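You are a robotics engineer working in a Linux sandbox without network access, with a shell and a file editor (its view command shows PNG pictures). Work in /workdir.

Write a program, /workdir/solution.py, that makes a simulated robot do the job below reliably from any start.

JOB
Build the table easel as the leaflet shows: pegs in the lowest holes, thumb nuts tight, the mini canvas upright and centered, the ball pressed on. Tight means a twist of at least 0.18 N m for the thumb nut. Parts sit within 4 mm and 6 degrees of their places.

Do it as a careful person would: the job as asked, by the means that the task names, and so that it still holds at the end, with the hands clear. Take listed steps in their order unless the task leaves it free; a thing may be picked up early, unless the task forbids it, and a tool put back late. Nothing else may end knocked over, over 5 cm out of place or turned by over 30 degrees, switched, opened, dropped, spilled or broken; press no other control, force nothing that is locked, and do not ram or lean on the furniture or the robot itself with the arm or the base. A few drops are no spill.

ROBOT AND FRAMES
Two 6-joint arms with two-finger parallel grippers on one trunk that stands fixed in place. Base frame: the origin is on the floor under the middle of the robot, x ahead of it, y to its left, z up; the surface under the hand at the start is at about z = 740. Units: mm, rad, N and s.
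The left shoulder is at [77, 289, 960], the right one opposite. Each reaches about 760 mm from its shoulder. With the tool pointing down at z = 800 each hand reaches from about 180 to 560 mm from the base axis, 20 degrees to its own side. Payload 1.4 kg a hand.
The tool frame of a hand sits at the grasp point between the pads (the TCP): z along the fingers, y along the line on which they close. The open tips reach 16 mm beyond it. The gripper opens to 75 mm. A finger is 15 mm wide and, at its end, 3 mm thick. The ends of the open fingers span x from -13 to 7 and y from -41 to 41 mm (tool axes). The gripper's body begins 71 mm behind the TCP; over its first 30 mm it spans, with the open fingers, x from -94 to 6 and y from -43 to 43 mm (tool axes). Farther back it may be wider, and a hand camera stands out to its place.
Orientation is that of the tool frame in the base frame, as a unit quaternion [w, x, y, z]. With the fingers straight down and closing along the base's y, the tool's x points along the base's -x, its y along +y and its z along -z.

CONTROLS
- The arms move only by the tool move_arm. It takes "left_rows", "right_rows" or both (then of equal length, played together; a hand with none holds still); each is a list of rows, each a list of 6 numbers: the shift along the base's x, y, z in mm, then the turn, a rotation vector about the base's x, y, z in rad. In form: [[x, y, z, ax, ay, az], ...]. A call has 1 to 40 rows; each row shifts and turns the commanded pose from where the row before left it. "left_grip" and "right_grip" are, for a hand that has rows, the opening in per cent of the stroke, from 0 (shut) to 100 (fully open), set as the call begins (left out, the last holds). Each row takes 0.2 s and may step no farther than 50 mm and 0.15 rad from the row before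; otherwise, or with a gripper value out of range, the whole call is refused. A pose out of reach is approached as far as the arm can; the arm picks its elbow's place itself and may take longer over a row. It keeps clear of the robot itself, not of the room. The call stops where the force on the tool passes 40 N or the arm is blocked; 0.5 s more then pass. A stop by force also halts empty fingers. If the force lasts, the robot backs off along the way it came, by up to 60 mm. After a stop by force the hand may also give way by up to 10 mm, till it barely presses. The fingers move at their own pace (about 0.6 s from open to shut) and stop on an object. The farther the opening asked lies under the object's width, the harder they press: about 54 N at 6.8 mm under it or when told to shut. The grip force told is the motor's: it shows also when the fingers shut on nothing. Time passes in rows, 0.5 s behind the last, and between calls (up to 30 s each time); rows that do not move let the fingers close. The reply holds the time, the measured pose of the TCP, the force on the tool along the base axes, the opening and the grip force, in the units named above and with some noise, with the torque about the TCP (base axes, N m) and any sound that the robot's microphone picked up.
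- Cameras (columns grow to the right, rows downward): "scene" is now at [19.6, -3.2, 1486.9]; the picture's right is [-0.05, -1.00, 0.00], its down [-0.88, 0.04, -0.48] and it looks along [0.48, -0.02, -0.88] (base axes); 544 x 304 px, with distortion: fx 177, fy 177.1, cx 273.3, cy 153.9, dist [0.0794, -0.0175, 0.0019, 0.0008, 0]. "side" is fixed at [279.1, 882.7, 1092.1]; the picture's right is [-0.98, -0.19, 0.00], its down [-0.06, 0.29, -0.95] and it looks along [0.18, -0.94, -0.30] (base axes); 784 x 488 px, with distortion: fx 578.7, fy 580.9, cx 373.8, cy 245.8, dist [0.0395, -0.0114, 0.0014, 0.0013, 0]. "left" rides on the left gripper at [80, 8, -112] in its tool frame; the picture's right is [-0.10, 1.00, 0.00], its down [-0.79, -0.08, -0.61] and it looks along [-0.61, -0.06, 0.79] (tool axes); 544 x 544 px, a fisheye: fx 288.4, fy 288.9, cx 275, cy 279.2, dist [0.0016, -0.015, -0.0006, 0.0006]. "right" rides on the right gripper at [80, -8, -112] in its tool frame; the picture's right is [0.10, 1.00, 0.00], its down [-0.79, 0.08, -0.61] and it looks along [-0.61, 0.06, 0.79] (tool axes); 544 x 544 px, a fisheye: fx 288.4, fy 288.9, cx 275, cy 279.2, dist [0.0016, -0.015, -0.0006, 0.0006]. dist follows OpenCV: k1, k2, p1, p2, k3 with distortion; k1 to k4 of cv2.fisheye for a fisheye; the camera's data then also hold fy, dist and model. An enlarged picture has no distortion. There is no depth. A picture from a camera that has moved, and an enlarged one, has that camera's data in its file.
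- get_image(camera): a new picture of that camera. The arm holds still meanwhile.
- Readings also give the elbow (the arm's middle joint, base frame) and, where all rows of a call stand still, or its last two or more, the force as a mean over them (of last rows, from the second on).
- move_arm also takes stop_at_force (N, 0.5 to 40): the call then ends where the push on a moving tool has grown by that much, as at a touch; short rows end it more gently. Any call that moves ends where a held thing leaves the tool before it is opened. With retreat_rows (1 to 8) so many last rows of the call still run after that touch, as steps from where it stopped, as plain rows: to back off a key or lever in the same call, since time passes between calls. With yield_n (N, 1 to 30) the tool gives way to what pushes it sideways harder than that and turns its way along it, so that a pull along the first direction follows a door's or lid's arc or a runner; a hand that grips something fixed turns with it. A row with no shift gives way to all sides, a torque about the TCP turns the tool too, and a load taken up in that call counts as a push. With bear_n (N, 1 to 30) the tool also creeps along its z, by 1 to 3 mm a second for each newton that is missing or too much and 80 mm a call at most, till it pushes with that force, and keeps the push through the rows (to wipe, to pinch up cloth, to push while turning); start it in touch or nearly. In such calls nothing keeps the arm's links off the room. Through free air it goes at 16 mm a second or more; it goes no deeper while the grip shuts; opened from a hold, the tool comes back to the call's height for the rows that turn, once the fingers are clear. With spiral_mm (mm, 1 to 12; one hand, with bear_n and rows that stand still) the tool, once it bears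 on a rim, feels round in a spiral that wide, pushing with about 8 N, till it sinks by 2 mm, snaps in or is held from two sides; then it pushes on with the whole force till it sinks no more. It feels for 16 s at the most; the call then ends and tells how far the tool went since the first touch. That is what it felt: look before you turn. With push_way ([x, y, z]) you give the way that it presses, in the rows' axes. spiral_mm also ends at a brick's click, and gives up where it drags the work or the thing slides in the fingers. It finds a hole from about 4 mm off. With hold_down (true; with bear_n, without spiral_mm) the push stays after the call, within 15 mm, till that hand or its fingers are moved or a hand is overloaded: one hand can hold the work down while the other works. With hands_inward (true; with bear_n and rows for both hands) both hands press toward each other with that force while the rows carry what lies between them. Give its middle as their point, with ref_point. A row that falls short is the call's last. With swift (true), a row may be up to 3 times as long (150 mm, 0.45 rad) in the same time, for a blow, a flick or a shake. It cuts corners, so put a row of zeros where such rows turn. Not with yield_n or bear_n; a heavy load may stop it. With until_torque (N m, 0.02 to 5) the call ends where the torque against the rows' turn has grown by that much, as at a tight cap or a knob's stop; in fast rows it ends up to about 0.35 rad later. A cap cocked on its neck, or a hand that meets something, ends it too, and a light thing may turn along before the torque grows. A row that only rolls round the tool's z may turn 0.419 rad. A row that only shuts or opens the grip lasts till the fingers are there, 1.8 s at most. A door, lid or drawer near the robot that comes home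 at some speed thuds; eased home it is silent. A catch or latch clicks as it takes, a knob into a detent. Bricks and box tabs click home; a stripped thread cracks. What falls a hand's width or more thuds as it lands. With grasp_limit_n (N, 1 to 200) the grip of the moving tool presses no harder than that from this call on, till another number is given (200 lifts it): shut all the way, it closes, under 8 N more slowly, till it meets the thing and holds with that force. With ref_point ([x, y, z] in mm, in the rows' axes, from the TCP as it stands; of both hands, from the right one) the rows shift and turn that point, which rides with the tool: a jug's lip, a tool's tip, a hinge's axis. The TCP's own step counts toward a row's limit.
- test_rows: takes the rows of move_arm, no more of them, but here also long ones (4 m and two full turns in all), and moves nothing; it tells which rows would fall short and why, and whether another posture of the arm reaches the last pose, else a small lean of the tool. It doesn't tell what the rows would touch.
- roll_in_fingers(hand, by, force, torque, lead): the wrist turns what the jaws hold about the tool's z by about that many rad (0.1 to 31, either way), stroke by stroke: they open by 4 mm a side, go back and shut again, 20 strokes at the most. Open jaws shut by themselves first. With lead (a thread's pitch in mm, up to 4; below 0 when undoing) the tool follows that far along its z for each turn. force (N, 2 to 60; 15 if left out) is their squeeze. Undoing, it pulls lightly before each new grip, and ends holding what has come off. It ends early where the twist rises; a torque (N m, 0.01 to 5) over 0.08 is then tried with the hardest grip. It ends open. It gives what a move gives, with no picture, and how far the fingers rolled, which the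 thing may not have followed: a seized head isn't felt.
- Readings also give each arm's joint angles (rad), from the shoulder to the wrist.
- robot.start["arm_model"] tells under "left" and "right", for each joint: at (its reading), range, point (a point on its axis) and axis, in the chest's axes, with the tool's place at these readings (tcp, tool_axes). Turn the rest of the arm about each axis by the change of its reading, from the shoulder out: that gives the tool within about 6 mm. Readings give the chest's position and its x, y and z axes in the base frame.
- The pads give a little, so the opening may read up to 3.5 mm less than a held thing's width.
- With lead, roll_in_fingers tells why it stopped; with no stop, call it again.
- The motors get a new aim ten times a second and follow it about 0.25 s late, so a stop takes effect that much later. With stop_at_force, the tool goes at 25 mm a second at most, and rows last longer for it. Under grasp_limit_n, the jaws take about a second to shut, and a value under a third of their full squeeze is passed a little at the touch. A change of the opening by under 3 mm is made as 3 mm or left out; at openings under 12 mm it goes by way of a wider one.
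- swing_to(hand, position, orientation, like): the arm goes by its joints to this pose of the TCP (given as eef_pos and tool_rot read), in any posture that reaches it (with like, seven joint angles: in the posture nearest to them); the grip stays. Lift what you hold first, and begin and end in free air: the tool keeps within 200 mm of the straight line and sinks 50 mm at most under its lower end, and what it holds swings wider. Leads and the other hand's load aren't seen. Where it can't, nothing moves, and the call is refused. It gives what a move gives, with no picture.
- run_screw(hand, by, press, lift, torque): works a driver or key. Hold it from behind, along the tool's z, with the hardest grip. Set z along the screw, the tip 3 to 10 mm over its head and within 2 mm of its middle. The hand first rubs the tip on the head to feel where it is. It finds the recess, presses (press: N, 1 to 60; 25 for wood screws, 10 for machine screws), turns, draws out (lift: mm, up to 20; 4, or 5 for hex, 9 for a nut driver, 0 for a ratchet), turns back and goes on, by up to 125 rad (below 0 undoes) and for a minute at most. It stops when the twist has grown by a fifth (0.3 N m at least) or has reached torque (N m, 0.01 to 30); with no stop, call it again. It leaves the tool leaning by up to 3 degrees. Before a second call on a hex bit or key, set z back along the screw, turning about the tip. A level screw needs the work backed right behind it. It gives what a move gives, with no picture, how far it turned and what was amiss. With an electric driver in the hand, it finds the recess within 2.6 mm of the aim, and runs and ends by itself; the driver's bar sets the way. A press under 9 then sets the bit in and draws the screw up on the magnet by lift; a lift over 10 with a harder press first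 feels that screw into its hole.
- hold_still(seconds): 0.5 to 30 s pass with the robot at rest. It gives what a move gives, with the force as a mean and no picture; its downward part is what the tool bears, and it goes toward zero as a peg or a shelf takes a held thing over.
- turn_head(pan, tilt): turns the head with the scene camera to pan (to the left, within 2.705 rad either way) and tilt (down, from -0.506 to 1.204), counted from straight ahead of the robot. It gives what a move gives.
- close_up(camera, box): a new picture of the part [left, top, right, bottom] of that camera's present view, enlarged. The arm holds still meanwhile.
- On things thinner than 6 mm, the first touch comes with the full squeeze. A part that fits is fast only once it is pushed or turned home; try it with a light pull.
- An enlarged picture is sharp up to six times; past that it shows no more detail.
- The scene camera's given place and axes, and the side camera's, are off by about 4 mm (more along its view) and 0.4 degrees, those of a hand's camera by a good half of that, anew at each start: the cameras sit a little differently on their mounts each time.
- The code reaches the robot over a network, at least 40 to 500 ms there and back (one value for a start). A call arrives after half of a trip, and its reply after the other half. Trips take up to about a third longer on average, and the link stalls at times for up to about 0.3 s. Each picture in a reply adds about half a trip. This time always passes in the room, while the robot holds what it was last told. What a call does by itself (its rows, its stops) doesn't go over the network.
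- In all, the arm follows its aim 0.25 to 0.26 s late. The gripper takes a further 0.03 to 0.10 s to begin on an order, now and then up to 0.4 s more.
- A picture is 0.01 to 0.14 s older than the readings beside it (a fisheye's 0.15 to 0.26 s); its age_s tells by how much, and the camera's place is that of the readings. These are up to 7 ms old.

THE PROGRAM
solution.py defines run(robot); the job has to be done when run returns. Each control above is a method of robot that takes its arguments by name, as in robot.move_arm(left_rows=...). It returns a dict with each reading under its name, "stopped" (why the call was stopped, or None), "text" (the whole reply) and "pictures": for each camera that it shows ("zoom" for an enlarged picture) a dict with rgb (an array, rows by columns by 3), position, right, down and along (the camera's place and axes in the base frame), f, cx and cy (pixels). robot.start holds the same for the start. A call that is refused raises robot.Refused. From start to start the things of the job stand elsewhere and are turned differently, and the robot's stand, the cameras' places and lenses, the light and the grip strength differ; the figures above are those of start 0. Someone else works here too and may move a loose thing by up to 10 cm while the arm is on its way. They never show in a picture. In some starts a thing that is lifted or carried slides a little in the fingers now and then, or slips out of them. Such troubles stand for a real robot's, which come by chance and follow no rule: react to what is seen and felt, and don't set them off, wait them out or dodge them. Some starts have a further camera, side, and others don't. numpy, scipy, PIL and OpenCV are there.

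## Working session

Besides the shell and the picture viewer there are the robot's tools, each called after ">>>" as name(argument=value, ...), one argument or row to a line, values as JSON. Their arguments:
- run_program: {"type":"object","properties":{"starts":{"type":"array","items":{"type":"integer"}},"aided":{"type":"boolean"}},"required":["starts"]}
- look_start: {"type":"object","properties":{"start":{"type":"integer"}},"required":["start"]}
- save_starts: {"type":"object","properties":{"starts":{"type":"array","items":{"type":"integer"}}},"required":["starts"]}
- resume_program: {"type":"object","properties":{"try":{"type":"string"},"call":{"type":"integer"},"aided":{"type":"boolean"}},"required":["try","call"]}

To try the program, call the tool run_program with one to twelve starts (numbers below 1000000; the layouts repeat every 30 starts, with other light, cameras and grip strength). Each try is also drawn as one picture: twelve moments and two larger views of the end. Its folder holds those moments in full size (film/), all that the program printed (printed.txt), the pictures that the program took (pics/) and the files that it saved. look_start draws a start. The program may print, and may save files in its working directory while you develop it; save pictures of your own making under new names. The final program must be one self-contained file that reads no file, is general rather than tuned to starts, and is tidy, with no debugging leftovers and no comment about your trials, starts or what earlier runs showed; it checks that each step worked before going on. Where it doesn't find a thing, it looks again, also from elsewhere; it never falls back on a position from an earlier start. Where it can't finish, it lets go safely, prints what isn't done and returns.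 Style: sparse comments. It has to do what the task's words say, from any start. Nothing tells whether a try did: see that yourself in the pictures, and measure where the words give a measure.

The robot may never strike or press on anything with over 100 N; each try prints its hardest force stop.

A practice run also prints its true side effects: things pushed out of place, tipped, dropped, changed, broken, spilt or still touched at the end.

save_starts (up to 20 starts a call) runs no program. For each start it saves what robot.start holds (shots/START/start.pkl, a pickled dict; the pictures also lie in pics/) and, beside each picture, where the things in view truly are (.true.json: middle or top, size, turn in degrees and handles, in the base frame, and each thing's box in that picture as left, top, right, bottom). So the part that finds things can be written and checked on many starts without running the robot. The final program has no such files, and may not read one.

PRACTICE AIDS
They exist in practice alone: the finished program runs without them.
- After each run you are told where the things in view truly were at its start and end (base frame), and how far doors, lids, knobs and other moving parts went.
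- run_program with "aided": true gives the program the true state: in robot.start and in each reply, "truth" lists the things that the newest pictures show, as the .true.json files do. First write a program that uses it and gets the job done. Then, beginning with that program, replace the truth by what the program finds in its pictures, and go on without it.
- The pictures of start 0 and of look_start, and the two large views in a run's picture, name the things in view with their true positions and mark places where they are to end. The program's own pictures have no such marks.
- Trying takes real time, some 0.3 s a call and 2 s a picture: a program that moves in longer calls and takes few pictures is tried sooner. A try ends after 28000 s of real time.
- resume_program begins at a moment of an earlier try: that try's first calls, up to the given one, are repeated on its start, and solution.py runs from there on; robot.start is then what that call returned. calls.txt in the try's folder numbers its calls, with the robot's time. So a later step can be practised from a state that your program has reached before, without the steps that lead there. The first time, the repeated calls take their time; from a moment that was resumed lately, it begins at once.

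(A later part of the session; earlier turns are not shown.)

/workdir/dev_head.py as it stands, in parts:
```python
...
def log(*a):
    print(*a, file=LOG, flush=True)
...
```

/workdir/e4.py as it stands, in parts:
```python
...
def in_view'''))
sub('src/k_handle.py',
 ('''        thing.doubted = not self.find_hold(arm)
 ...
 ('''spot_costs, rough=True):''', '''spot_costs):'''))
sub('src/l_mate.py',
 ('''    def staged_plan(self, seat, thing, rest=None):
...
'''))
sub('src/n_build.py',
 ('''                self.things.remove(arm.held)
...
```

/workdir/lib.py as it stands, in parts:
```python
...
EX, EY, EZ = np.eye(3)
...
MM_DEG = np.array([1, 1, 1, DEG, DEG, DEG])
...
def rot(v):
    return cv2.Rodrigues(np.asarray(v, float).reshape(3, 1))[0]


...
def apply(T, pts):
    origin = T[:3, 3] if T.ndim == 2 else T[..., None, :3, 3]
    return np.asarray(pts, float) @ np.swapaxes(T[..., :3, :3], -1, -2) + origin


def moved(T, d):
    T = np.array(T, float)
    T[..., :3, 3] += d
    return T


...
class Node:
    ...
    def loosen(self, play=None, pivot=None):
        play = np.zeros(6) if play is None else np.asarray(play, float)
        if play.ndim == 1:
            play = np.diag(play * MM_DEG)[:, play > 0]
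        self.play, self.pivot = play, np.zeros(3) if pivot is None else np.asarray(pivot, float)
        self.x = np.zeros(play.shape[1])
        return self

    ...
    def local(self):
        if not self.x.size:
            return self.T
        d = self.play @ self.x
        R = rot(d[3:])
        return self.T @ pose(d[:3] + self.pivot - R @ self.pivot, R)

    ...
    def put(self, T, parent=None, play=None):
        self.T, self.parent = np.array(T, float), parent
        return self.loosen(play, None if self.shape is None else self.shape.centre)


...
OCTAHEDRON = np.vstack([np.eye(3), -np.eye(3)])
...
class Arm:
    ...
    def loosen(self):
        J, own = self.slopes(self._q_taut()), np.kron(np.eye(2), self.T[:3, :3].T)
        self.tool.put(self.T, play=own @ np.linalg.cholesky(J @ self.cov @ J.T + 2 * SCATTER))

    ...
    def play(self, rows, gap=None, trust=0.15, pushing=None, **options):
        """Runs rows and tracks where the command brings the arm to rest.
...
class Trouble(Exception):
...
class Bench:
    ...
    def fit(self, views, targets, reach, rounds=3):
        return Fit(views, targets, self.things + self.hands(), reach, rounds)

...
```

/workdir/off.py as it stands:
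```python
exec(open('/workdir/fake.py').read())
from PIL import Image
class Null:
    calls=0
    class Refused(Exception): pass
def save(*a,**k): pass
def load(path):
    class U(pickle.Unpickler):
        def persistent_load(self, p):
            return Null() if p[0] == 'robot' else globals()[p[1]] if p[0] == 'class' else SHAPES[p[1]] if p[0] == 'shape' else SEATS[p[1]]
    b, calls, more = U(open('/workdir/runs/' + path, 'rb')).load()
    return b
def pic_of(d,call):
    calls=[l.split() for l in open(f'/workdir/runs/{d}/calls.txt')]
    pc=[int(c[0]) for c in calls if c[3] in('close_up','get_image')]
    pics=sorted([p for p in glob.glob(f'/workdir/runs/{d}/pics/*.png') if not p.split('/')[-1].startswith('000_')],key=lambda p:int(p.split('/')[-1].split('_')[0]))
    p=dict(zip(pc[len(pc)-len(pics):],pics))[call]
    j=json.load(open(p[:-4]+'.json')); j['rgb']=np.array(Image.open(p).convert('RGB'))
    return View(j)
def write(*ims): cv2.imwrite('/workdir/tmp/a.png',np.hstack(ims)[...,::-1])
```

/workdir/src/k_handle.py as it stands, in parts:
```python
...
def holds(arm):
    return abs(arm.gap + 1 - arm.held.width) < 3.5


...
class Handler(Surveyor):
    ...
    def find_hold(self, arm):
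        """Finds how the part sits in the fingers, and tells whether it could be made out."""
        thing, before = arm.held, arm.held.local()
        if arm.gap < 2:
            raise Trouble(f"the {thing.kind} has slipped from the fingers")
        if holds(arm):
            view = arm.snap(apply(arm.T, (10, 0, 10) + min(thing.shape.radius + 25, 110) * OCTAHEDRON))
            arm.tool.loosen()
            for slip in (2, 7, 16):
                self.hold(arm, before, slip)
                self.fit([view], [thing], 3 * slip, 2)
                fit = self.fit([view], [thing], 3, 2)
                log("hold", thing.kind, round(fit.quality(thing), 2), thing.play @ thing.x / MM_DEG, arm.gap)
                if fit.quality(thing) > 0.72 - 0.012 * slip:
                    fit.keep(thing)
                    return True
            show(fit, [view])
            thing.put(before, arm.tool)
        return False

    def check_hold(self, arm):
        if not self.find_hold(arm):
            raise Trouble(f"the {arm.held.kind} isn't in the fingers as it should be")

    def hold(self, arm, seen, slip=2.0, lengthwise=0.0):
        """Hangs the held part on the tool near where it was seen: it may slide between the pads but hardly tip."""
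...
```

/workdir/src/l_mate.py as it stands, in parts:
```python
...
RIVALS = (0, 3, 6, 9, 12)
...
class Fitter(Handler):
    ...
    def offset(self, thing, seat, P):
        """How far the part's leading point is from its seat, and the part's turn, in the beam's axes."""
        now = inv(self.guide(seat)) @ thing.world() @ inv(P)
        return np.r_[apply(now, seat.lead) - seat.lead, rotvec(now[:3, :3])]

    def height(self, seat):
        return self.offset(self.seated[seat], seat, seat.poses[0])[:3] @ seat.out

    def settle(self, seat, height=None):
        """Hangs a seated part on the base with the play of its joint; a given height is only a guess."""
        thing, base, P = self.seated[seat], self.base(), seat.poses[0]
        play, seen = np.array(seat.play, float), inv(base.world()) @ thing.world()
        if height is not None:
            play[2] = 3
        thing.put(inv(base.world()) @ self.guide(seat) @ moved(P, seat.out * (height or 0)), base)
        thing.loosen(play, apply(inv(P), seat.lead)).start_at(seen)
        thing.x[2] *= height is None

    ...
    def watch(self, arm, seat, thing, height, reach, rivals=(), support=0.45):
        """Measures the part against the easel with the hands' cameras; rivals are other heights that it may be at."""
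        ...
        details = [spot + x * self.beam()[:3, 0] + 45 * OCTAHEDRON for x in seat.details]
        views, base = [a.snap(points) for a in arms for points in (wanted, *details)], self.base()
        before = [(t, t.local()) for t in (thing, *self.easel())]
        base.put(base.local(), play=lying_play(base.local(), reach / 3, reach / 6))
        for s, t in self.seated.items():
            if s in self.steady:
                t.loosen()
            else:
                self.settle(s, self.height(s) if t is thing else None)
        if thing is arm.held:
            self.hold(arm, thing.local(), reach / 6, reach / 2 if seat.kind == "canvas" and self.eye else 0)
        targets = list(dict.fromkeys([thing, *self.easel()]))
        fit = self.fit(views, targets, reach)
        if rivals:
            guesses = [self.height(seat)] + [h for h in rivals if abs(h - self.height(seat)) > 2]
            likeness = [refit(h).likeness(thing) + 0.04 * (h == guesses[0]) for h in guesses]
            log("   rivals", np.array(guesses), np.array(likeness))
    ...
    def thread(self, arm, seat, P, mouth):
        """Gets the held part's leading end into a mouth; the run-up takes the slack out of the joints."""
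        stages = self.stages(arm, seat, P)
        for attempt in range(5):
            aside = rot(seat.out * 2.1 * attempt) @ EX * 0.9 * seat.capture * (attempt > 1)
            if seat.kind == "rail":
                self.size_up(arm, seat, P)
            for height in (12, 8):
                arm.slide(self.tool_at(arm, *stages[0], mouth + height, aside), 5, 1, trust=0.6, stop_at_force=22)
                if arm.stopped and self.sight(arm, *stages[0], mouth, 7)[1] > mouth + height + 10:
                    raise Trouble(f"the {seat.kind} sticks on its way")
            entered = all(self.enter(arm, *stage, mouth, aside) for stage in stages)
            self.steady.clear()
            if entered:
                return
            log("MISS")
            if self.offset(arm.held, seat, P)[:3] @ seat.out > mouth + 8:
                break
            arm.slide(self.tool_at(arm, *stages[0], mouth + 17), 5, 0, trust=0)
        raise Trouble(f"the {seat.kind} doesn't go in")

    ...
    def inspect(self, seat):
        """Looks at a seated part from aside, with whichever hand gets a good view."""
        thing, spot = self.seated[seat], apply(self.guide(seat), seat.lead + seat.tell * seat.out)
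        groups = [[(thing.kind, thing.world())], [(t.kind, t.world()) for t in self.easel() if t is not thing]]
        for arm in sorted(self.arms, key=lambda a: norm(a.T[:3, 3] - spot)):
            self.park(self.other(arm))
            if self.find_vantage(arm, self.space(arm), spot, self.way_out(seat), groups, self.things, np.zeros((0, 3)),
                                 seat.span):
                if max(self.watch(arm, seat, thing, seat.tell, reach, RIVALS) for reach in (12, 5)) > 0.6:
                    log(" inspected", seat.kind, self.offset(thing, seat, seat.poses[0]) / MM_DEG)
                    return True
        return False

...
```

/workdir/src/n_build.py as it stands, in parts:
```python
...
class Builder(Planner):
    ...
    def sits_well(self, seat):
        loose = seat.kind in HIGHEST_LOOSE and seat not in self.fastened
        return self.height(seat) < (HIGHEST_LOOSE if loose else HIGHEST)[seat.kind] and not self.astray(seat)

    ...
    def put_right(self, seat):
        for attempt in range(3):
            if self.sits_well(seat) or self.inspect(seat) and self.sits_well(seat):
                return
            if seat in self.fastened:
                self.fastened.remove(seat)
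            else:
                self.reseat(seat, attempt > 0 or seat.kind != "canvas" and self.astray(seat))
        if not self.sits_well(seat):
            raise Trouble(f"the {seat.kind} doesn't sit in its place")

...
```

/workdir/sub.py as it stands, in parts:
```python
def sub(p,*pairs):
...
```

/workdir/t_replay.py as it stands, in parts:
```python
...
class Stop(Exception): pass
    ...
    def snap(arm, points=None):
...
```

```bash
cd /workdir && python - <<'EOF'
from sub import sub
sub('src/k_handle.py',
 (("        thing, before = arm.held, arm.held.local()\n", "    def check_hold"), '''        thing, before, found = arm.held, arm.held.local(), []
        if arm.gap < 2:
            raise Trouble(f"the {thing.kind} has slipped from the fingers")
        if not holds(arm):
            return False
        view = arm.snap(apply(arm.T, (10, 0, 10) + min(thing.shape.radius + 25, 110) * OCTAHEDRON))
        arm.tool.loosen()
        for slip in (2, 7, 16):
            self.hold(arm, before, slip)
            self.fit([view], [thing], 3 * slip, 2)
            quality = self.fit([view], [thing], 3, 2).quality(thing)
            log("hold", thing.kind, round(quality, 2), thing.play @ thing.x / MM_DEG, arm.gap)
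            if quality > 0.53:
                found.append((quality - 0.005 * slip, thing.local()))
            if quality > 0.7:
                break
        thing.put(max(found, key=lambda f: f[0], default=(0, before))[1], arm.tool)
        return bool(found)

'''))
sub('src/l_mate.py',
 ("    def settle(self, seat, height=None):", "    def settle(self, seat, height=None, reach=0):"),
 ("""            play[2] = 3
""", """            play[2] = 3
        if seat.kind == "canvas":
            P, play[0] = moved(P, self.offset(thing, seat, P)[0] * EX), max(play[0], reach / 3)
"""),
 ("self.settle(s, self.height(s) if t is thing else None)", "self.settle(s, *((self.height(s), reach) if t is thing else ()))"),
 ("""            aside = rot(seat.out * 2.1 * attempt) @ EX * 0.9 * seat.capture * (attempt > 1)
""", """            aside = rot(seat.out * 2.1 * attempt) @ EX * 0.9 * seat.capture * (attempt > 1)
            if seat.kind == "canvas":
                aside = (0, 2, -2, 4, -4)[attempt] * EY
"""),
 ("""                if max(self.watch(arm, seat, thing, seat.tell, reach, RIVALS) for reach in (12, 5)) > 0.6:
""", """                watch = partial(self.watch, arm, seat, thing, seat.tell, rivals=RIVALS)
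                if max(watch(12) or seat.kind == "canvas" and watch(36), watch(5)) > 0.6:
"""))
sub('src/n_build.py',
 ("""            if self.sits_well(seat) or self.inspect(seat) and self.sits_well(seat):
                return
""", """            if seat.kind == "canvas" or not self.sits_well(seat):
                self.inspect(seat)
            if self.sits_well(seat):
                return
"""))
EOF
cat sub.py; grep -n "thing.play\|held.play\|held.x" src/*.py | grep -v "log("; sed -n 1,268p src/j_survey.py
```

```text
def sub(p,*pairs):
    s=open(p).read()
    for a,b in pairs:
        if isinstance(a,tuple):
            assert s.count(a[0])==1,(p,a[0],s.count(a[0]))
            i=s.index(a[0]); j=s.index(a[1],i+1) if a[1] else len(s)
            s=s[:i]+b+s[j:]
        else:
            assert s.count(a)==1,(p,a,s.count(a))
            s=s.replace(a,b)
    open(p,'w').write(s)


# ---------------------------------------------------------------- keeping track of where things are

CUBE = np.array([(x, y, z) for x in (-1, 1) for y in (-1, 1) for z in (-1, 1)], float)
STAND = SHAPES["holder"].hulls + [hull + (0, 0, 6) for hull in SHAPES["canvas"].hulls]


class Surveyor(Bench):
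    def aim_head(self, pan):
        self.robot.turn_head(pan=pan, tilt=1.07)
        whole = View(self.robot.get_image(camera="scene")["pictures"]["scene"])
        uv = whole.project([(x, y, TABLE) for x in (170, 900) for y in (-560, 740)])
        low, high = np.maximum(uv.min(0), 4), np.minimum(uv.max(0), (whole.w - 5, whole.h - 5))
        half = (high - low) / 2
        self.tiles = [[int(v) for v in np.r_[low + half * k - 4, low + half * k + half + 4]]
                      for k in ((0, 0), (0, 1), (1, 0), (1, 1))]
        self.head = Node(whole.T)

    def overview(self):
        for arm in self.arms:
            self.park(arm)
        self.overview_views = [View(self.robot.close_up(camera="scene", box=box)["pictures"]["zoom"])
                               for box in self.tiles]
        for view in self.overview_views:
            view.node = self.head
        return Plot(self.overview_views)

    def mask_room(self, plot, beyond=0):
        plot.unknown |= ((GROUND[..., 0] < self.edge - beyond) | (GROUND[..., 1] < self.ends[0])
                         | (GROUND[..., 1] > self.ends[1]))
        for body in self.fixtures + self.hands():
            plot.cover(body, 0)
        plot.unknown |= plot.outline(PLATFORM.shape.hulls[:1], np.eye(4))
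        for arm in self.arms:
            balls = limb_balls(arm, *arm.links(arm.q[None])[:2])[0]
            cubes = [c + 0.7 * r * CUBE for c, r in zip(balls, LIMB_RADII) if c[2] + r < plot.eye[2]]
            plot.unknown |= plot.outline(cubes, np.eye(4))

    def first_survey(self):
        for pan in (0, 0.2, -0.2):
            self.things, self.fixtures = [], []
            self.aim_head(pan)
            plot = self.overview()
            self.edge, *self.ends = plot.table_limits()
            self.mask_room(plot)
            self.find_stand(plot)
            self.fixtures = [body for body in [plot.leaflet()] if body]
            self.mask_room(plot)
            self.find_missing(plot)
            if self.of_kind("base") and self.of_kind("holder"):
                return
        raise Trouble("the base or the canvas holder can't be found")

    def find_stand(self, plot):
        """Finds the canvas standing in its holder."""
        found = plot.matches(STAND, shift(z=TABLE), plot.tinted[BLUE] | plot.tinted[BLACK] | plot.tinted[WHITE])
        log("stand", found and found[0][0])
        if not found or found[0][0] < 0.5:
            return False
        T = found[0][1]
        facing = np.sign((plot.eye - T[:3, 3]) @ T[:3, 1])
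        face = plot.outline([np.array([(x, 9 * facing, z) for x in (-80, 80) for z in (45, 140)])], T)
        painted = (plot.tinted[BLUE] | plot.tinted[BLACK])[face].mean() > 0.4
        T = T @ turn(EZ, math.pi * (painted == (facing > 0)))
        stand = [new_thing("holder", T, 5, 2), new_thing("canvas", T @ shift(z=6), 5, 2)]
        fit = Fit(plot.views, stand, [], 10)
        if self.things and fit.quality(stand[1]) < 0.6:
            return False
        self.things = [t for t in self.things if t.kind not in ("holder", "canvas")] + stand
        for thing in stand:
            thing.put(thing.local(), play=lying_play(T, 4, 1.5))
            plot.cover(thing, 4)
        return True

    def missing(self):
        return [kind for kind, n in KIT.items() for _ in range(n - len(self.of_kind(kind)))]

    def find_missing(self, plot):
        """The plain finds go first, so that a part isn't taken for another that is out of sight."""
        for least in (1.45, 0):
            for kind in self.missing():
                thing = plot.find(kind, self.things + self.hands(), least)
                log("found", kind, thing and middle(thing))
                if thing:
                    thing.fallen = kind in self.dropped
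                    self.things.append(thing)
                    plot.cover(thing)

    def align_head(self):
        """Brings the head into line with what the hands have seen, provided that the base has stayed put."""
        base, T, plot = self.base(), self.base().world(), self.overview()
        self.mask_room(plot)
        there, d = self.confirm(plot, [base]), gap_between(T, base.world())
        log("base stayed", there, d / MM_DEG)
        if not there or norm(d[:2]) + 100 * abs(d[5]) > 4:
            raise Trouble("the base has been moved")
        base.put(T)
        self.head.loosen([5, 5, 6, 0.6, 0.6, 0.6])
        for reach in (16, 5):
            fit = Fit(self.overview_views, self.things, [], reach, 2)
        log("head", self.head.play @ self.head.x / MM_DEG, [round(fit.quality(t), 2) for t in self.things])
        for node in fit.nodes:
            fit.keep(node)
        self.head.loosen()
        self.aligned = True

    def confirm(self, plot, group):
        """Checks that a thing, with what hangs on it, is where it was thought to be or hidden from view."""
        thing = group[0]
        if np.mean([plot.share(t, plot.unknown) for t in group]) > 0.6:
            return not thing.doubted
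        for t in group[1:]:
            t.loosen()
        thing.put(thing.local(), play=lying_play(thing.local(), 4, 400 / thing.shape.radius))
        for reach in (10, 4):
            fit = Fit(plot.views, group, self.things + self.hands(), reach, 2)
        tinted = plot.share(thing, plot.tinted[thing.shape.tint] | plot.tinted[BLACK] | plot.unknown)
        log("confirm", thing.kind, round(fit.quality(thing), 2), round(tinted, 2))
        mottled = len(group) > 1 or thing.kind == "canvas"
        good = fit.quality(thing) > (0.8 if thing.doubted else 0.62) and (tinted > 0.6 or mottled)
        thing.put(thing.local() if good else thing.T, play=lying_play(thing.T, 3, 1))
        return good

    def survey(self):
        """Looks over the table again and finds what has moved."""
        plot = self.overview()
        self.mask_room(plot)
        lying = [t for t in self.things if t.parent is None]
        if all(t in lying for t in self.of_kind("canvas")) and self.find_stand(plot):
            lying = [t for t in lying if t in self.things]
        for thing in sorted(lying, key=lambda t: -t.shape.radius):
            group = [thing] + [t for t in self.things if t.parent is thing]
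            if not self.confirm(plot, group):
                if len(group) > 1 or thing.kind == "holder":
                    self.relocate(plot, group)
                else:
                    self.things.remove(thing)
                    continue
            thing.doubted = False
            for t in group:
                plot.cover(t)
        self.find_missing(plot)
        self.search()

    def relocate(self, plot, group):
        hulls = [apply(inv(group[0].world()) @ t.world(), hull) for t in group for hull in t.shape.hulls]
        patch = np.any([plot.tinted[t.shape.tint] for t in group], 0) | plot.tinted[BLUE] * (len(group) > 10)
        found = plot.matches(hulls, shift(z=TABLE), patch)
        if found and found[0][0] > 0.5:
            group[0].put(found[0][1])
            self.confirm(plot, group)

    def search(self):
        """Looks with the hands into the places that the head can't see."""
        xs, ys = np.meshgrid(np.arange(self.edge - 30, 800, 22), np.arange(self.ends[0] + 10, self.ends[1], 22))
        ground = np.c_[xs.ravel(), ys.ravel(), np.full(xs.size, TABLE + 7)]
        bodies = self.things + self.fixtures + [PLATFORM]
        for body in self.fixtures + [PLATFORM]:
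            ground = ground[body.shape.distance(apply(inv(body.world()), ground)) > 0]
        need = np.where(in_view(self.head.world(), ground, bodies + self.hands(), 0), 0.02, 1.0)
        for _ in range(8):
            if not set(self.missing()) - {"block"}:
                return
            options = []
            for arm in self.arms:
                aims = ground[self.rng.choice(len(ground), 12, p=need / need.sum())]
                q = np.vstack([self.viewpoints(arm, aim, 120, 260, 420, 1.5)[:6] for aim in aims])
                for qi in q[self.space(arm).gaps(q) > 35] if len(q) else []:
                    C = arm.links(qi)[2] @ arm.lens.T
                    seen = in_view(C, ground, bodies + [Node(C @ inv(arm.lens.T), shape=arm.fingers.shape)], 0.7)
                    seen &= norm(ground - C[:3, 3], axis=1) < 480
                    options.append((need @ seen, arm, qi, seen))
            _, arm, q, seen = max(options, key=lambda o: o[0])
            self.go(arm, q)
            view = arm.snap()
            arm.tool.loosen()
            plot = Plot([view])
            self.mask_room(plot, 40)
            for thing in self.things:
                plot.cover(thing, 4)
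            self.find_missing(plot)
            need[seen] *= 0.05
            self.park(arm)

    def new_side(self, thing, sides):
        """Takes a hand's camera to where it sees a thing from as far as may be from the sides so far, and adds that."""
        centre, others, options = middle(thing), [t for t in self.things if t is not thing] + [PLATFORM], []
        for arm in self.arms:
            self.park(arm)
        for arm in self.arms:
            q = self.viewpoints(arm, centre, 1500, 150, 230, 1.2)[:200]
            for qi in q[self.space(arm).gaps(q) > 25] if len(q) else []:
                T = arm.links(qi)[2]
                screens = others + [Node(T, shape=arm.fingers.shape)]
                if in_view(T @ arm.lens.T, centre + 12 * OCTAHEDRON, screens, 0.7).all():
                    side = unit((T @ arm.lens.T)[:3, 3] - centre)
                    options.append((norm(side - sides, axis=1).min(), arm, qi, side))
        if not options:
            raise Trouble(f"no camera gets a view of the {thing.kind}")
        _, arm, q, side = max(options, key=lambda o: o[0])
        self.go(arm, q)
        sides.append(side)
        return arm

    def examine(self, thing):
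        """Looks from several sides at a small part that has fallen, till it is plain how it has come to rest."""
        if thing.kind == "ball":
            return self.find_bore(thing)
        sides, evidence = [-EZ], 0
        rivals = [turn(EZ, a * DEG) @ T for T in resting(thing.kind) for a in range(0, 360, 30)]
        while len(sides) < 6:
            arm, centre = self.new_side(thing, sides), middle(thing)
            view, tallies, poses = arm.snap(centre + (thing.shape.radius + 25) * OCTAHEDRON), [], []
            for T in rivals:
                arm.loosen()
                thing.put(moved(T, centre * (1, 1, 0)), play=lying_play(T, 5, 12))
                self.fit([view], [thing], 14, 2)
                fit = self.fit([view], [thing], 4, 2)
                tallies.append(fit.tally(thing) + fit.tally(thing, 26))
                poses.append(thing.world())
            found, expected = np.transpose(tallies)
            score = (2 * found - expected) / (found.max() + 8)
            evidence = evidence + score
            best = poses[evidence.argmax()]
            others = [e for e, T in zip(evidence, poses) if not alike(thing.kind, T, best)]
            log("examine", thing.kind, sides[-1], evidence.argmax(), score.reshape(-1, 12).max(1), evidence.max() - max(others))
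            thing.put(best, play=lying_play(best, 3, 3))
            if score.max() < 0.3:
                thing.doubted = True
                raise Trouble(f"the {thing.kind} isn't where it was")
            if len(sides) > 2 and evidence.max() > max(others) + 0.15:
                break
        thing.fallen = False

    def find_bore(self, ball):
        """Looks round a fallen ball for the dark spot of its hole; where none shows, the ball stands on it."""
        sides, darkest, R = [-EZ], 0.08, AS_IS
        turns = Rotation.random(6000, self.rng).as_matrix()
        ring = np.array([rot(EZ * a) @ EX for a in np.arange(12) * math.pi / 6])
        while len(sides) < 8 and darkest < 0.5:
            arm = self.new_side(ball, sides)
            view, C = arm.snap(middle(ball) + 38 * OCTAHEDRON), arm.lens.world()
            red, green, blue = cv2.GaussianBlur(view.smooth, (5, 5), 0).transpose(2, 0, 1)
            labels = ndimage.label(ndimage.binary_fill_holes((red > 1.6 * green + 6) & (green < 1.5 * blue + 10)))[0]
            areas = np.bincount(labels.ravel())[1:]
            if areas.max(initial=0) < 300:
                ball.doubted = True
                raise Trouble("the ball isn't where it was")
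            patch = labels == 1 + areas.argmax()
            ray = unit(C[:3, :3] @ view.rays(np.argwhere(patch)[:, ::-1]).mean(0))
            centre, facing = C[:3, 3] + ray * (TABLE + 12.5 - C[2, 3]) / ray[2], turns[turns[:, :, 2] @ ray > 0.3]
            circles = [apply(inv(C), centre + (r * ring - 10 * EZ) @ facing.transpose(0, 2, 1)) for r in (2.5, 5.8)]
            hole, face = (ndimage.map_coordinates(red * patch, view.pixels(c).T[::-1], order=1) + 5 for c in circles)
            contrast = np.log(np.sort(face, 0)[2] / hole.mean(0))
            log("examine ball", sides[-1], round(contrast.max(), 2), facing[contrast.argmax()][:, 2], centre)
            if contrast.max() > darkest:
                darkest, R = contrast.max(), pose(R=facing[contrast.argmax()])
            T = on_table("ball", R)
            T = moved(T, (centre - apply(T, 10 * EZ)) * (1, 1, 0))
            ball.put(T, play=lying_play(T, 3, 3))
        ball.fallen = False


def in_view(C, points, bodies, cone):
    own = apply(inv(C), points)
    depth = norm(own, axis=1)
    return (first_hit(bodies, C, own / depth[:, None])[0] > depth - 2) & (own[:, 2] > cone * depth)
```

```bash
cd /workdir && ls && wc -l src/*.py && cat src/[a-y]_*.py > lib.py && python -c "import ast;ast.parse(open('lib.py').read());print('ok')" && python final.py tmp/f.py; df -h /workdir | tail -1
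```

```text
__pycache__
armx.pkl
build.sh
calls.py
dev_head.py
dl.sh
drop.sh
e1.py
e2.py
e3.py
e4.py
err.pkl
exp1.py
exp2.py
exp3.py
exp4.py
exp5.py
fake.py
final.py
geo.json
geo.py
geo_new.json
head.txt
lastlog.sh
lib.py
meas.py
off.py
old
part.sh
pic.py
pics
prune.sh
runs
seg.sh
shots
solution.py
src
start0
study.py
study2.py
sub.py
summ.sh
t_ball.py
t_canvas.py
t_col.py
t_col2.py
t_col3.py
t_det.py
t_drag.py
t_err0.py
t_err1.py
t_err2.py
t_err3.py
t_far.py
t_fing.py
t_fl.py
t_geo.py
t_grip.py
t_grip2.py
t_hold.py
t_kin.py
t_lag.py
t_mem.py
t_mos.py
t_pick.py
t_pitch.py
t_q.py
t_rail.py
t_reach.py
t_replay.py
t_site.py
t_surv.py
t_tmp.py
t_tumble.py
t_view.py
tile.py
tmp
x1.py
x10.py
x11.py
x12.py
x13.py
x14.py
x15.py
x16.py
x17.py
x18.py
x2.py
x3.py
x4.py
x5.py
x6.py
x7.py
x8.py
x9.py
xall.py
xprep.py
xr.py
   103 src/a_geom.py
    59 src/b_kin.py
    70 src/c_cam.py
   116 src/d_shape.py
    83 src/e_parts.py
   241 src/f_fit.py
   189 src/g_arm.py
   139 src/h_plan.py
   114 src/i_grips.py
   172 src/i_plot.py
   131 src/j_bench.py
   268 src/j_survey.py
   370 src/k_handle.py
   377 src/l_mate.py
   112 src/l_nut.py
   156 src/m_site.py
   238 src/n_build.py
  2938 total
ok
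undefined set()
unused globals [] ['numpy']
unused attrs set()
2896 lines
/dev/vda        252G   28G   54G  34% /
```

```bash
cd /workdir && cat t_replay.py; cat build.sh; cat x10.py xall.py; cat summ.sh
```

```text
exec(open('/workdir/off.py').read())
import re
class Stop(Exception): pass
def replay(d, tag, first, until):
    last = [0]
    b = load(f'{d}/state_{tag}.pkl')
    text = open(f'/workdir/runs/{d}/log.txt').read()
    c0 = int(re.search(rf'SAVED {tag} call (\d+)', text).group(1))
    calls = [l.split() for l in open(f'/workdir/runs/{d}/calls.txt')]
    pcs = [int(c[0]) for c in calls if c[3] in ('close_up', 'get_image') and c0 < int(c[0]) <= until]
    extra = sum(c > first for c in pcs)
    r = FakeRobot(0)
    r.calls = 0
    for a in b.arms:
        r.T[a.hand] = a.aim; r.r[a.hand + '_finger_gap'] = a.gap; a.robot = r
    b.robot = r
    start = {h: View({**json.load(open(f'/workdir/runs/{d}/pics/000_{h}.json')), 'rgb': np.zeros((544, 544, 3))}).T for h in SIDE}
    move = r.move_arm
    def move_arm(**kw):
        out = move(**kw)
        for h in SIDE:
            if out[h + '_finger_gap'] < 5: out[h + '_finger_gap'] = r.r[h + '_finger_gap'] = 17.4
        return out
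    r.move_arm = move_arm
    def snap(arm, points=None):
        who = sys._getframe(1).f_code.co_name
        if who == 'find_hold':
            if len(pcs) > 2 + extra: last[0] = pcs.pop(0)
            c = last[0]
        else:
            while who != 'look_at' and len(pcs) > 2 + extra: pcs.pop(0)
            if not pcs: raise Stop
            c = pcs.pop(0)
        view = pic_of(d, c)
        sign = 1 if arm.hand == 'left' else -1
        read = view.T @ inv(NOMINAL[arm.hand])
        q = Rotation.from_matrix(read[:3, :3]).as_quat()
        r.T[arm.hand] = arm.aim = read
        r.r[arm.hand + '_eef_pos'] = read[:3, 3]; r.r[arm.hand + '_tool_rot'] = [q[3], *q[:3]]
        r.r[arm.hand + '_joint angles'] = np.insert(joints_for(arm.hand, read)[0], 2, 0)
        arm.take(dict(r.r))
        view.node = arm.lens; arm.loosen()
        return view
    Arm.snap = snap
    return b
s0 = pickle.load(open('/workdir/shots/0/start.pkl', 'rb'))
NOMINAL = {h: inv(from_reading(s0[h + '_eef_pos'], s0[h + '_tool_rot'])) @ View(s0['pictures'][h]).T for h in SIDE}
def overlay(fit, views, name):
    ims = []
    for view in views:
        im = view.rgb.copy()
        for t in fit.traces:
            if t.view is not view: continue
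            for p, h in zip(t.uv + t.offsets()[:, None] * t.across, t.hit):
                cv2.circle(im, tuple(int(round(c * 16)) for c in p), 12, (0, 255, 0) if h > .3 else (255, 0, 255), -1, cv2.LINE_AA, 4)
        ims.append(cv2.resize(im, (544, 544)))
    cv2.imwrite(name, np.hstack(ims)[..., ::-1])
if __name__ == '__main__':
    VERB[0] = True
    def log(*a):
        if a[0] in ('look', 'hold', ' sight', '   watch', ' seated', '   rivals', '   sideways'): print(*[str(x)[:64] for x in a[:5 if a[0] != '   watch' else 4]])
    FIT0 = Bench.fit
    for d in sys.argv[2:]:
        n = [0]
        def show(fit, views):
            n[0] += 1; overlay(fit, views, f'/workdir/tmp/r_{d[-3:]}_{n[0]}.jpg')
        first = sorted(glob.glob(f'/workdir/runs/{d}/state_9h*'))[0]
        print('==', d, re.findall(r'canvas\[.*?\]', open(f'/workdir/runs/{d}/log.txt').read())[-1:])
        fit0 = Bench.fit
        def fit1(self, views, targets, reach, rounds=3):
            f = FIT0(self, views, targets, reach, rounds)
            if len(views) == 1 and reach <= 4: show(f, views)
            return f
        Bench.fit = fit1
        first = int(re.findall(r'9h(\d+)', first)[0])
        done = int(re.search(r'SAVED 10 call (\d+)', open(f'/workdir/runs/{d}/log.txt').read()).group(1))
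        b = replay(d, '9', first, min(done, first + int(sys.argv[1])))
        b.__dict__.setdefault('aligned', True)
        try: b.install(SEATS[9])
        except (Stop, Trouble) as e: print('  end', e)
#!/bin/bash
# build.sh extra.py...  -> solution.py (dev build)
cd /workdir; cat src/[a-y]_*.py dev_head.py "$@" > solution.py; python -m py_compile solution.py && wc -l solution.py
def job(b, first, last=99):
    t0 = time.time()
    try:
        for n, (name, step, attempts) in list(enumerate(b.building() + b.tidying() + b.checking(), -4))[first + 4:last + 5]:
            b.persist(step, attempts); save('p' if n == -2 else f'{n + 1}', b)
            log('CLOCK', n, name.split()[-1], round(time.time() - t0), round(time.process_time()), *[judge(b, k).lstrip('abcdefghijklmnopqrstuvwxyz') for k in range(min(n + 1, 12))])
        log('DONE', round(time.time() - t0), round(time.process_time()))
    except Exception:
        log('FAILED', traceback.format_exc())
    b.stand_back()
    log('VERDICT', *[judge(b, n, n == 0) for n in range(12)])
def run(robot):
    job(Builder(Spy(robot)), -4)
#!/bin/bash
# summ.sh NNN : one short block per start
cd /workdir; for d in runs/$1_*; do echo "== $d miss $(grep -c ^MISS $d/log.txt) stir $(grep -c ^STIR $d/log.txt) jam $(grep -c ^JAM $d/log.txt) staged $(grep -c ^put $d/log.txt) calls $(wc -l < $d/calls.txt) last $(grep ^CLOCK $d/log.txt | tail -1 | cut -d" " -f2-5)"; grep -n -e ^TROUBLE -e ^RESEAT -e ^DONE -e Error -e 'left the tool' -e 'thud' $d/log.txt | cut -c1-110 | head -${2:-8}; grep ^VERDICT $d/log.txt; done
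```

```bash
cd /workdir && timeout 500 python t_replay.py 30 061_start114 061_start118 2>&1 | cut -c1-220 | tail -40
```

```text
look canvas 0.9 [1.15] [ 2.86 -0.23  0.    0.    0.    0.57]
hold canvas 0.74 [-2.18 -0.03 -1.34 -0.04 -0.76  0.22] 17.4
hold canvas 0.89 [-0.65 -0.01 -2.2  -0.03  0.38  0.23] 17.4
   watch canvas 0.82 [('canvas', 0.86), ('base', 0.87), ('upright', 0.9), ('upright',
 sight [-13.15   1.87  19.68   0.06   0.98   1.14] at 8 [-0.5  0.9 -0.5]
   watch canvas 0.89 [('canvas', 0.89), ('base', 0.85), ('upright', 0.65), ('upright'
 sight [-19.83   0.33  10.69  -0.13   0.11   0.32] at 8 [-0.5  0.9 -0.5]
   watch canvas 0.84 [('canvas', 0.88), ('base', 0.85), ('upright', 0.82), ('upright'
 sight [-20.58   0.68   3.18   0.23   0.07  -0.06] at 8 [-0.5  0.9 -0.5]
   watch canvas 0.86 [('canvas', 0.89), ('base', 0.84), ('upright', 0.79), ('upright'
 sight [-20.6    0.66   3.19   0.28   0.06  -0.07] at 8 [-0.5  0.9 -0.5]
   watch canvas 0.85 [('canvas', 0.88), ('base', 0.82), ('upright', 0.81), ('upright'
 sight [-21.01   0.25   0.71   0.36   0.07  -0.32] at 8 [-0.5  0.9 -0.5]
   watch canvas 0.85 [('canvas', 0.89), ('base', 0.82), ('upright', 0.8), ('upright',
 sight [-21.06   0.34   0.7    0.47   0.1   -0.33] at 10 [-0.5  0.9 -0.5]
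   watch canvas 0.09 [('canvas', 0.14), ('base', 0.79), ('upright', 0.36), ('upright'
   watch canvas 0.31 [('canvas', 0.31), ('base', 0.78), ('upright', 0.36), ('upright'
  end the canvas can't be made out at the easel
== 061_start118 ['canvas[-4,3,-1]']
look canvas 0.95 [1.16] [2.27 1.77 0.   0.   0.   0.05]
look canvas 0.97 [1.29] [-0.96  0.23  0.    0.    0.    0.19]
hold canvas 0.94 [ 1.08  0.   -6.01 -0.14  0.49 -0.05] 17.4
hold canvas 0.82 [-0.1   0.16 -0.03 -0.41  0.01 -0.11] 17.4
   watch canvas 0.75 [('canvas', 0.75), ('base', 0.92), ('upright', 0.91), ('upright'
 sight [-8.12  0.75 28.25 -1.27  0.3  -0.27] at 8 [-0.5  0.9 -0.5]
   watch canvas 0.58 [('canvas', 0.69), ('base', 0.91), ('upright', 0.93), ('upright'
 sight [ 0.45 -3.8  11.52 -1.21 -0.21 -0.22] at 8 [-0.5  0.9 -0.5]
   watch canvas 0.62 [('canvas', 0.66), ('base', 0.9), ('upright', 0.92), ('upright',
 sight [ 0.71 -0.11 12.56  0.26 -1.   -0.32] at 8 [-0.5  0.9 -0.5]
   watch canvas 0.61 [('canvas', 0.68), ('base', 0.9), ('upright', 0.93), ('upright',
 sight [ 0.86 -1.71  6.32 -0.8   0.48  0.01] at 8 [-0.5  0.9 -0.5]
   watch canvas 0.61 [('canvas', 0.66), ('base', 0.89), ('upright', 0.93), ('upright'
 sight [-0.08 -1.5   6.61 -0.19  0.06  0.09] at 8 [-0.5  0.9 -0.5]
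   watch canvas 0.63 [('canvas', 0.66), ('base', 0.89), ('upright', 0.93), ('upright'
 sight [-0.32  0.08 10.47  0.24  0.03  0.18] at 8 [-0.5  0.9 -0.5]
   watch canvas 0.61 [('canvas', 0.66), ('base', 0.89), ('upright', 0.93), ('upright'
 sight [-0.42  0.02  6.62 -0.14  0.09 -0.11] at 8 [-0.5  0.9 -0.5]
   watch canvas 0.6 [('canvas', 0.65), ('base', 0.9), ('upright', 0.93), ('upright',
 sight [-0.99 -0.1   6.59 -0.11  0.34 -0.05] at 8 [-0.5  0.9 -0.5]
  end 
```

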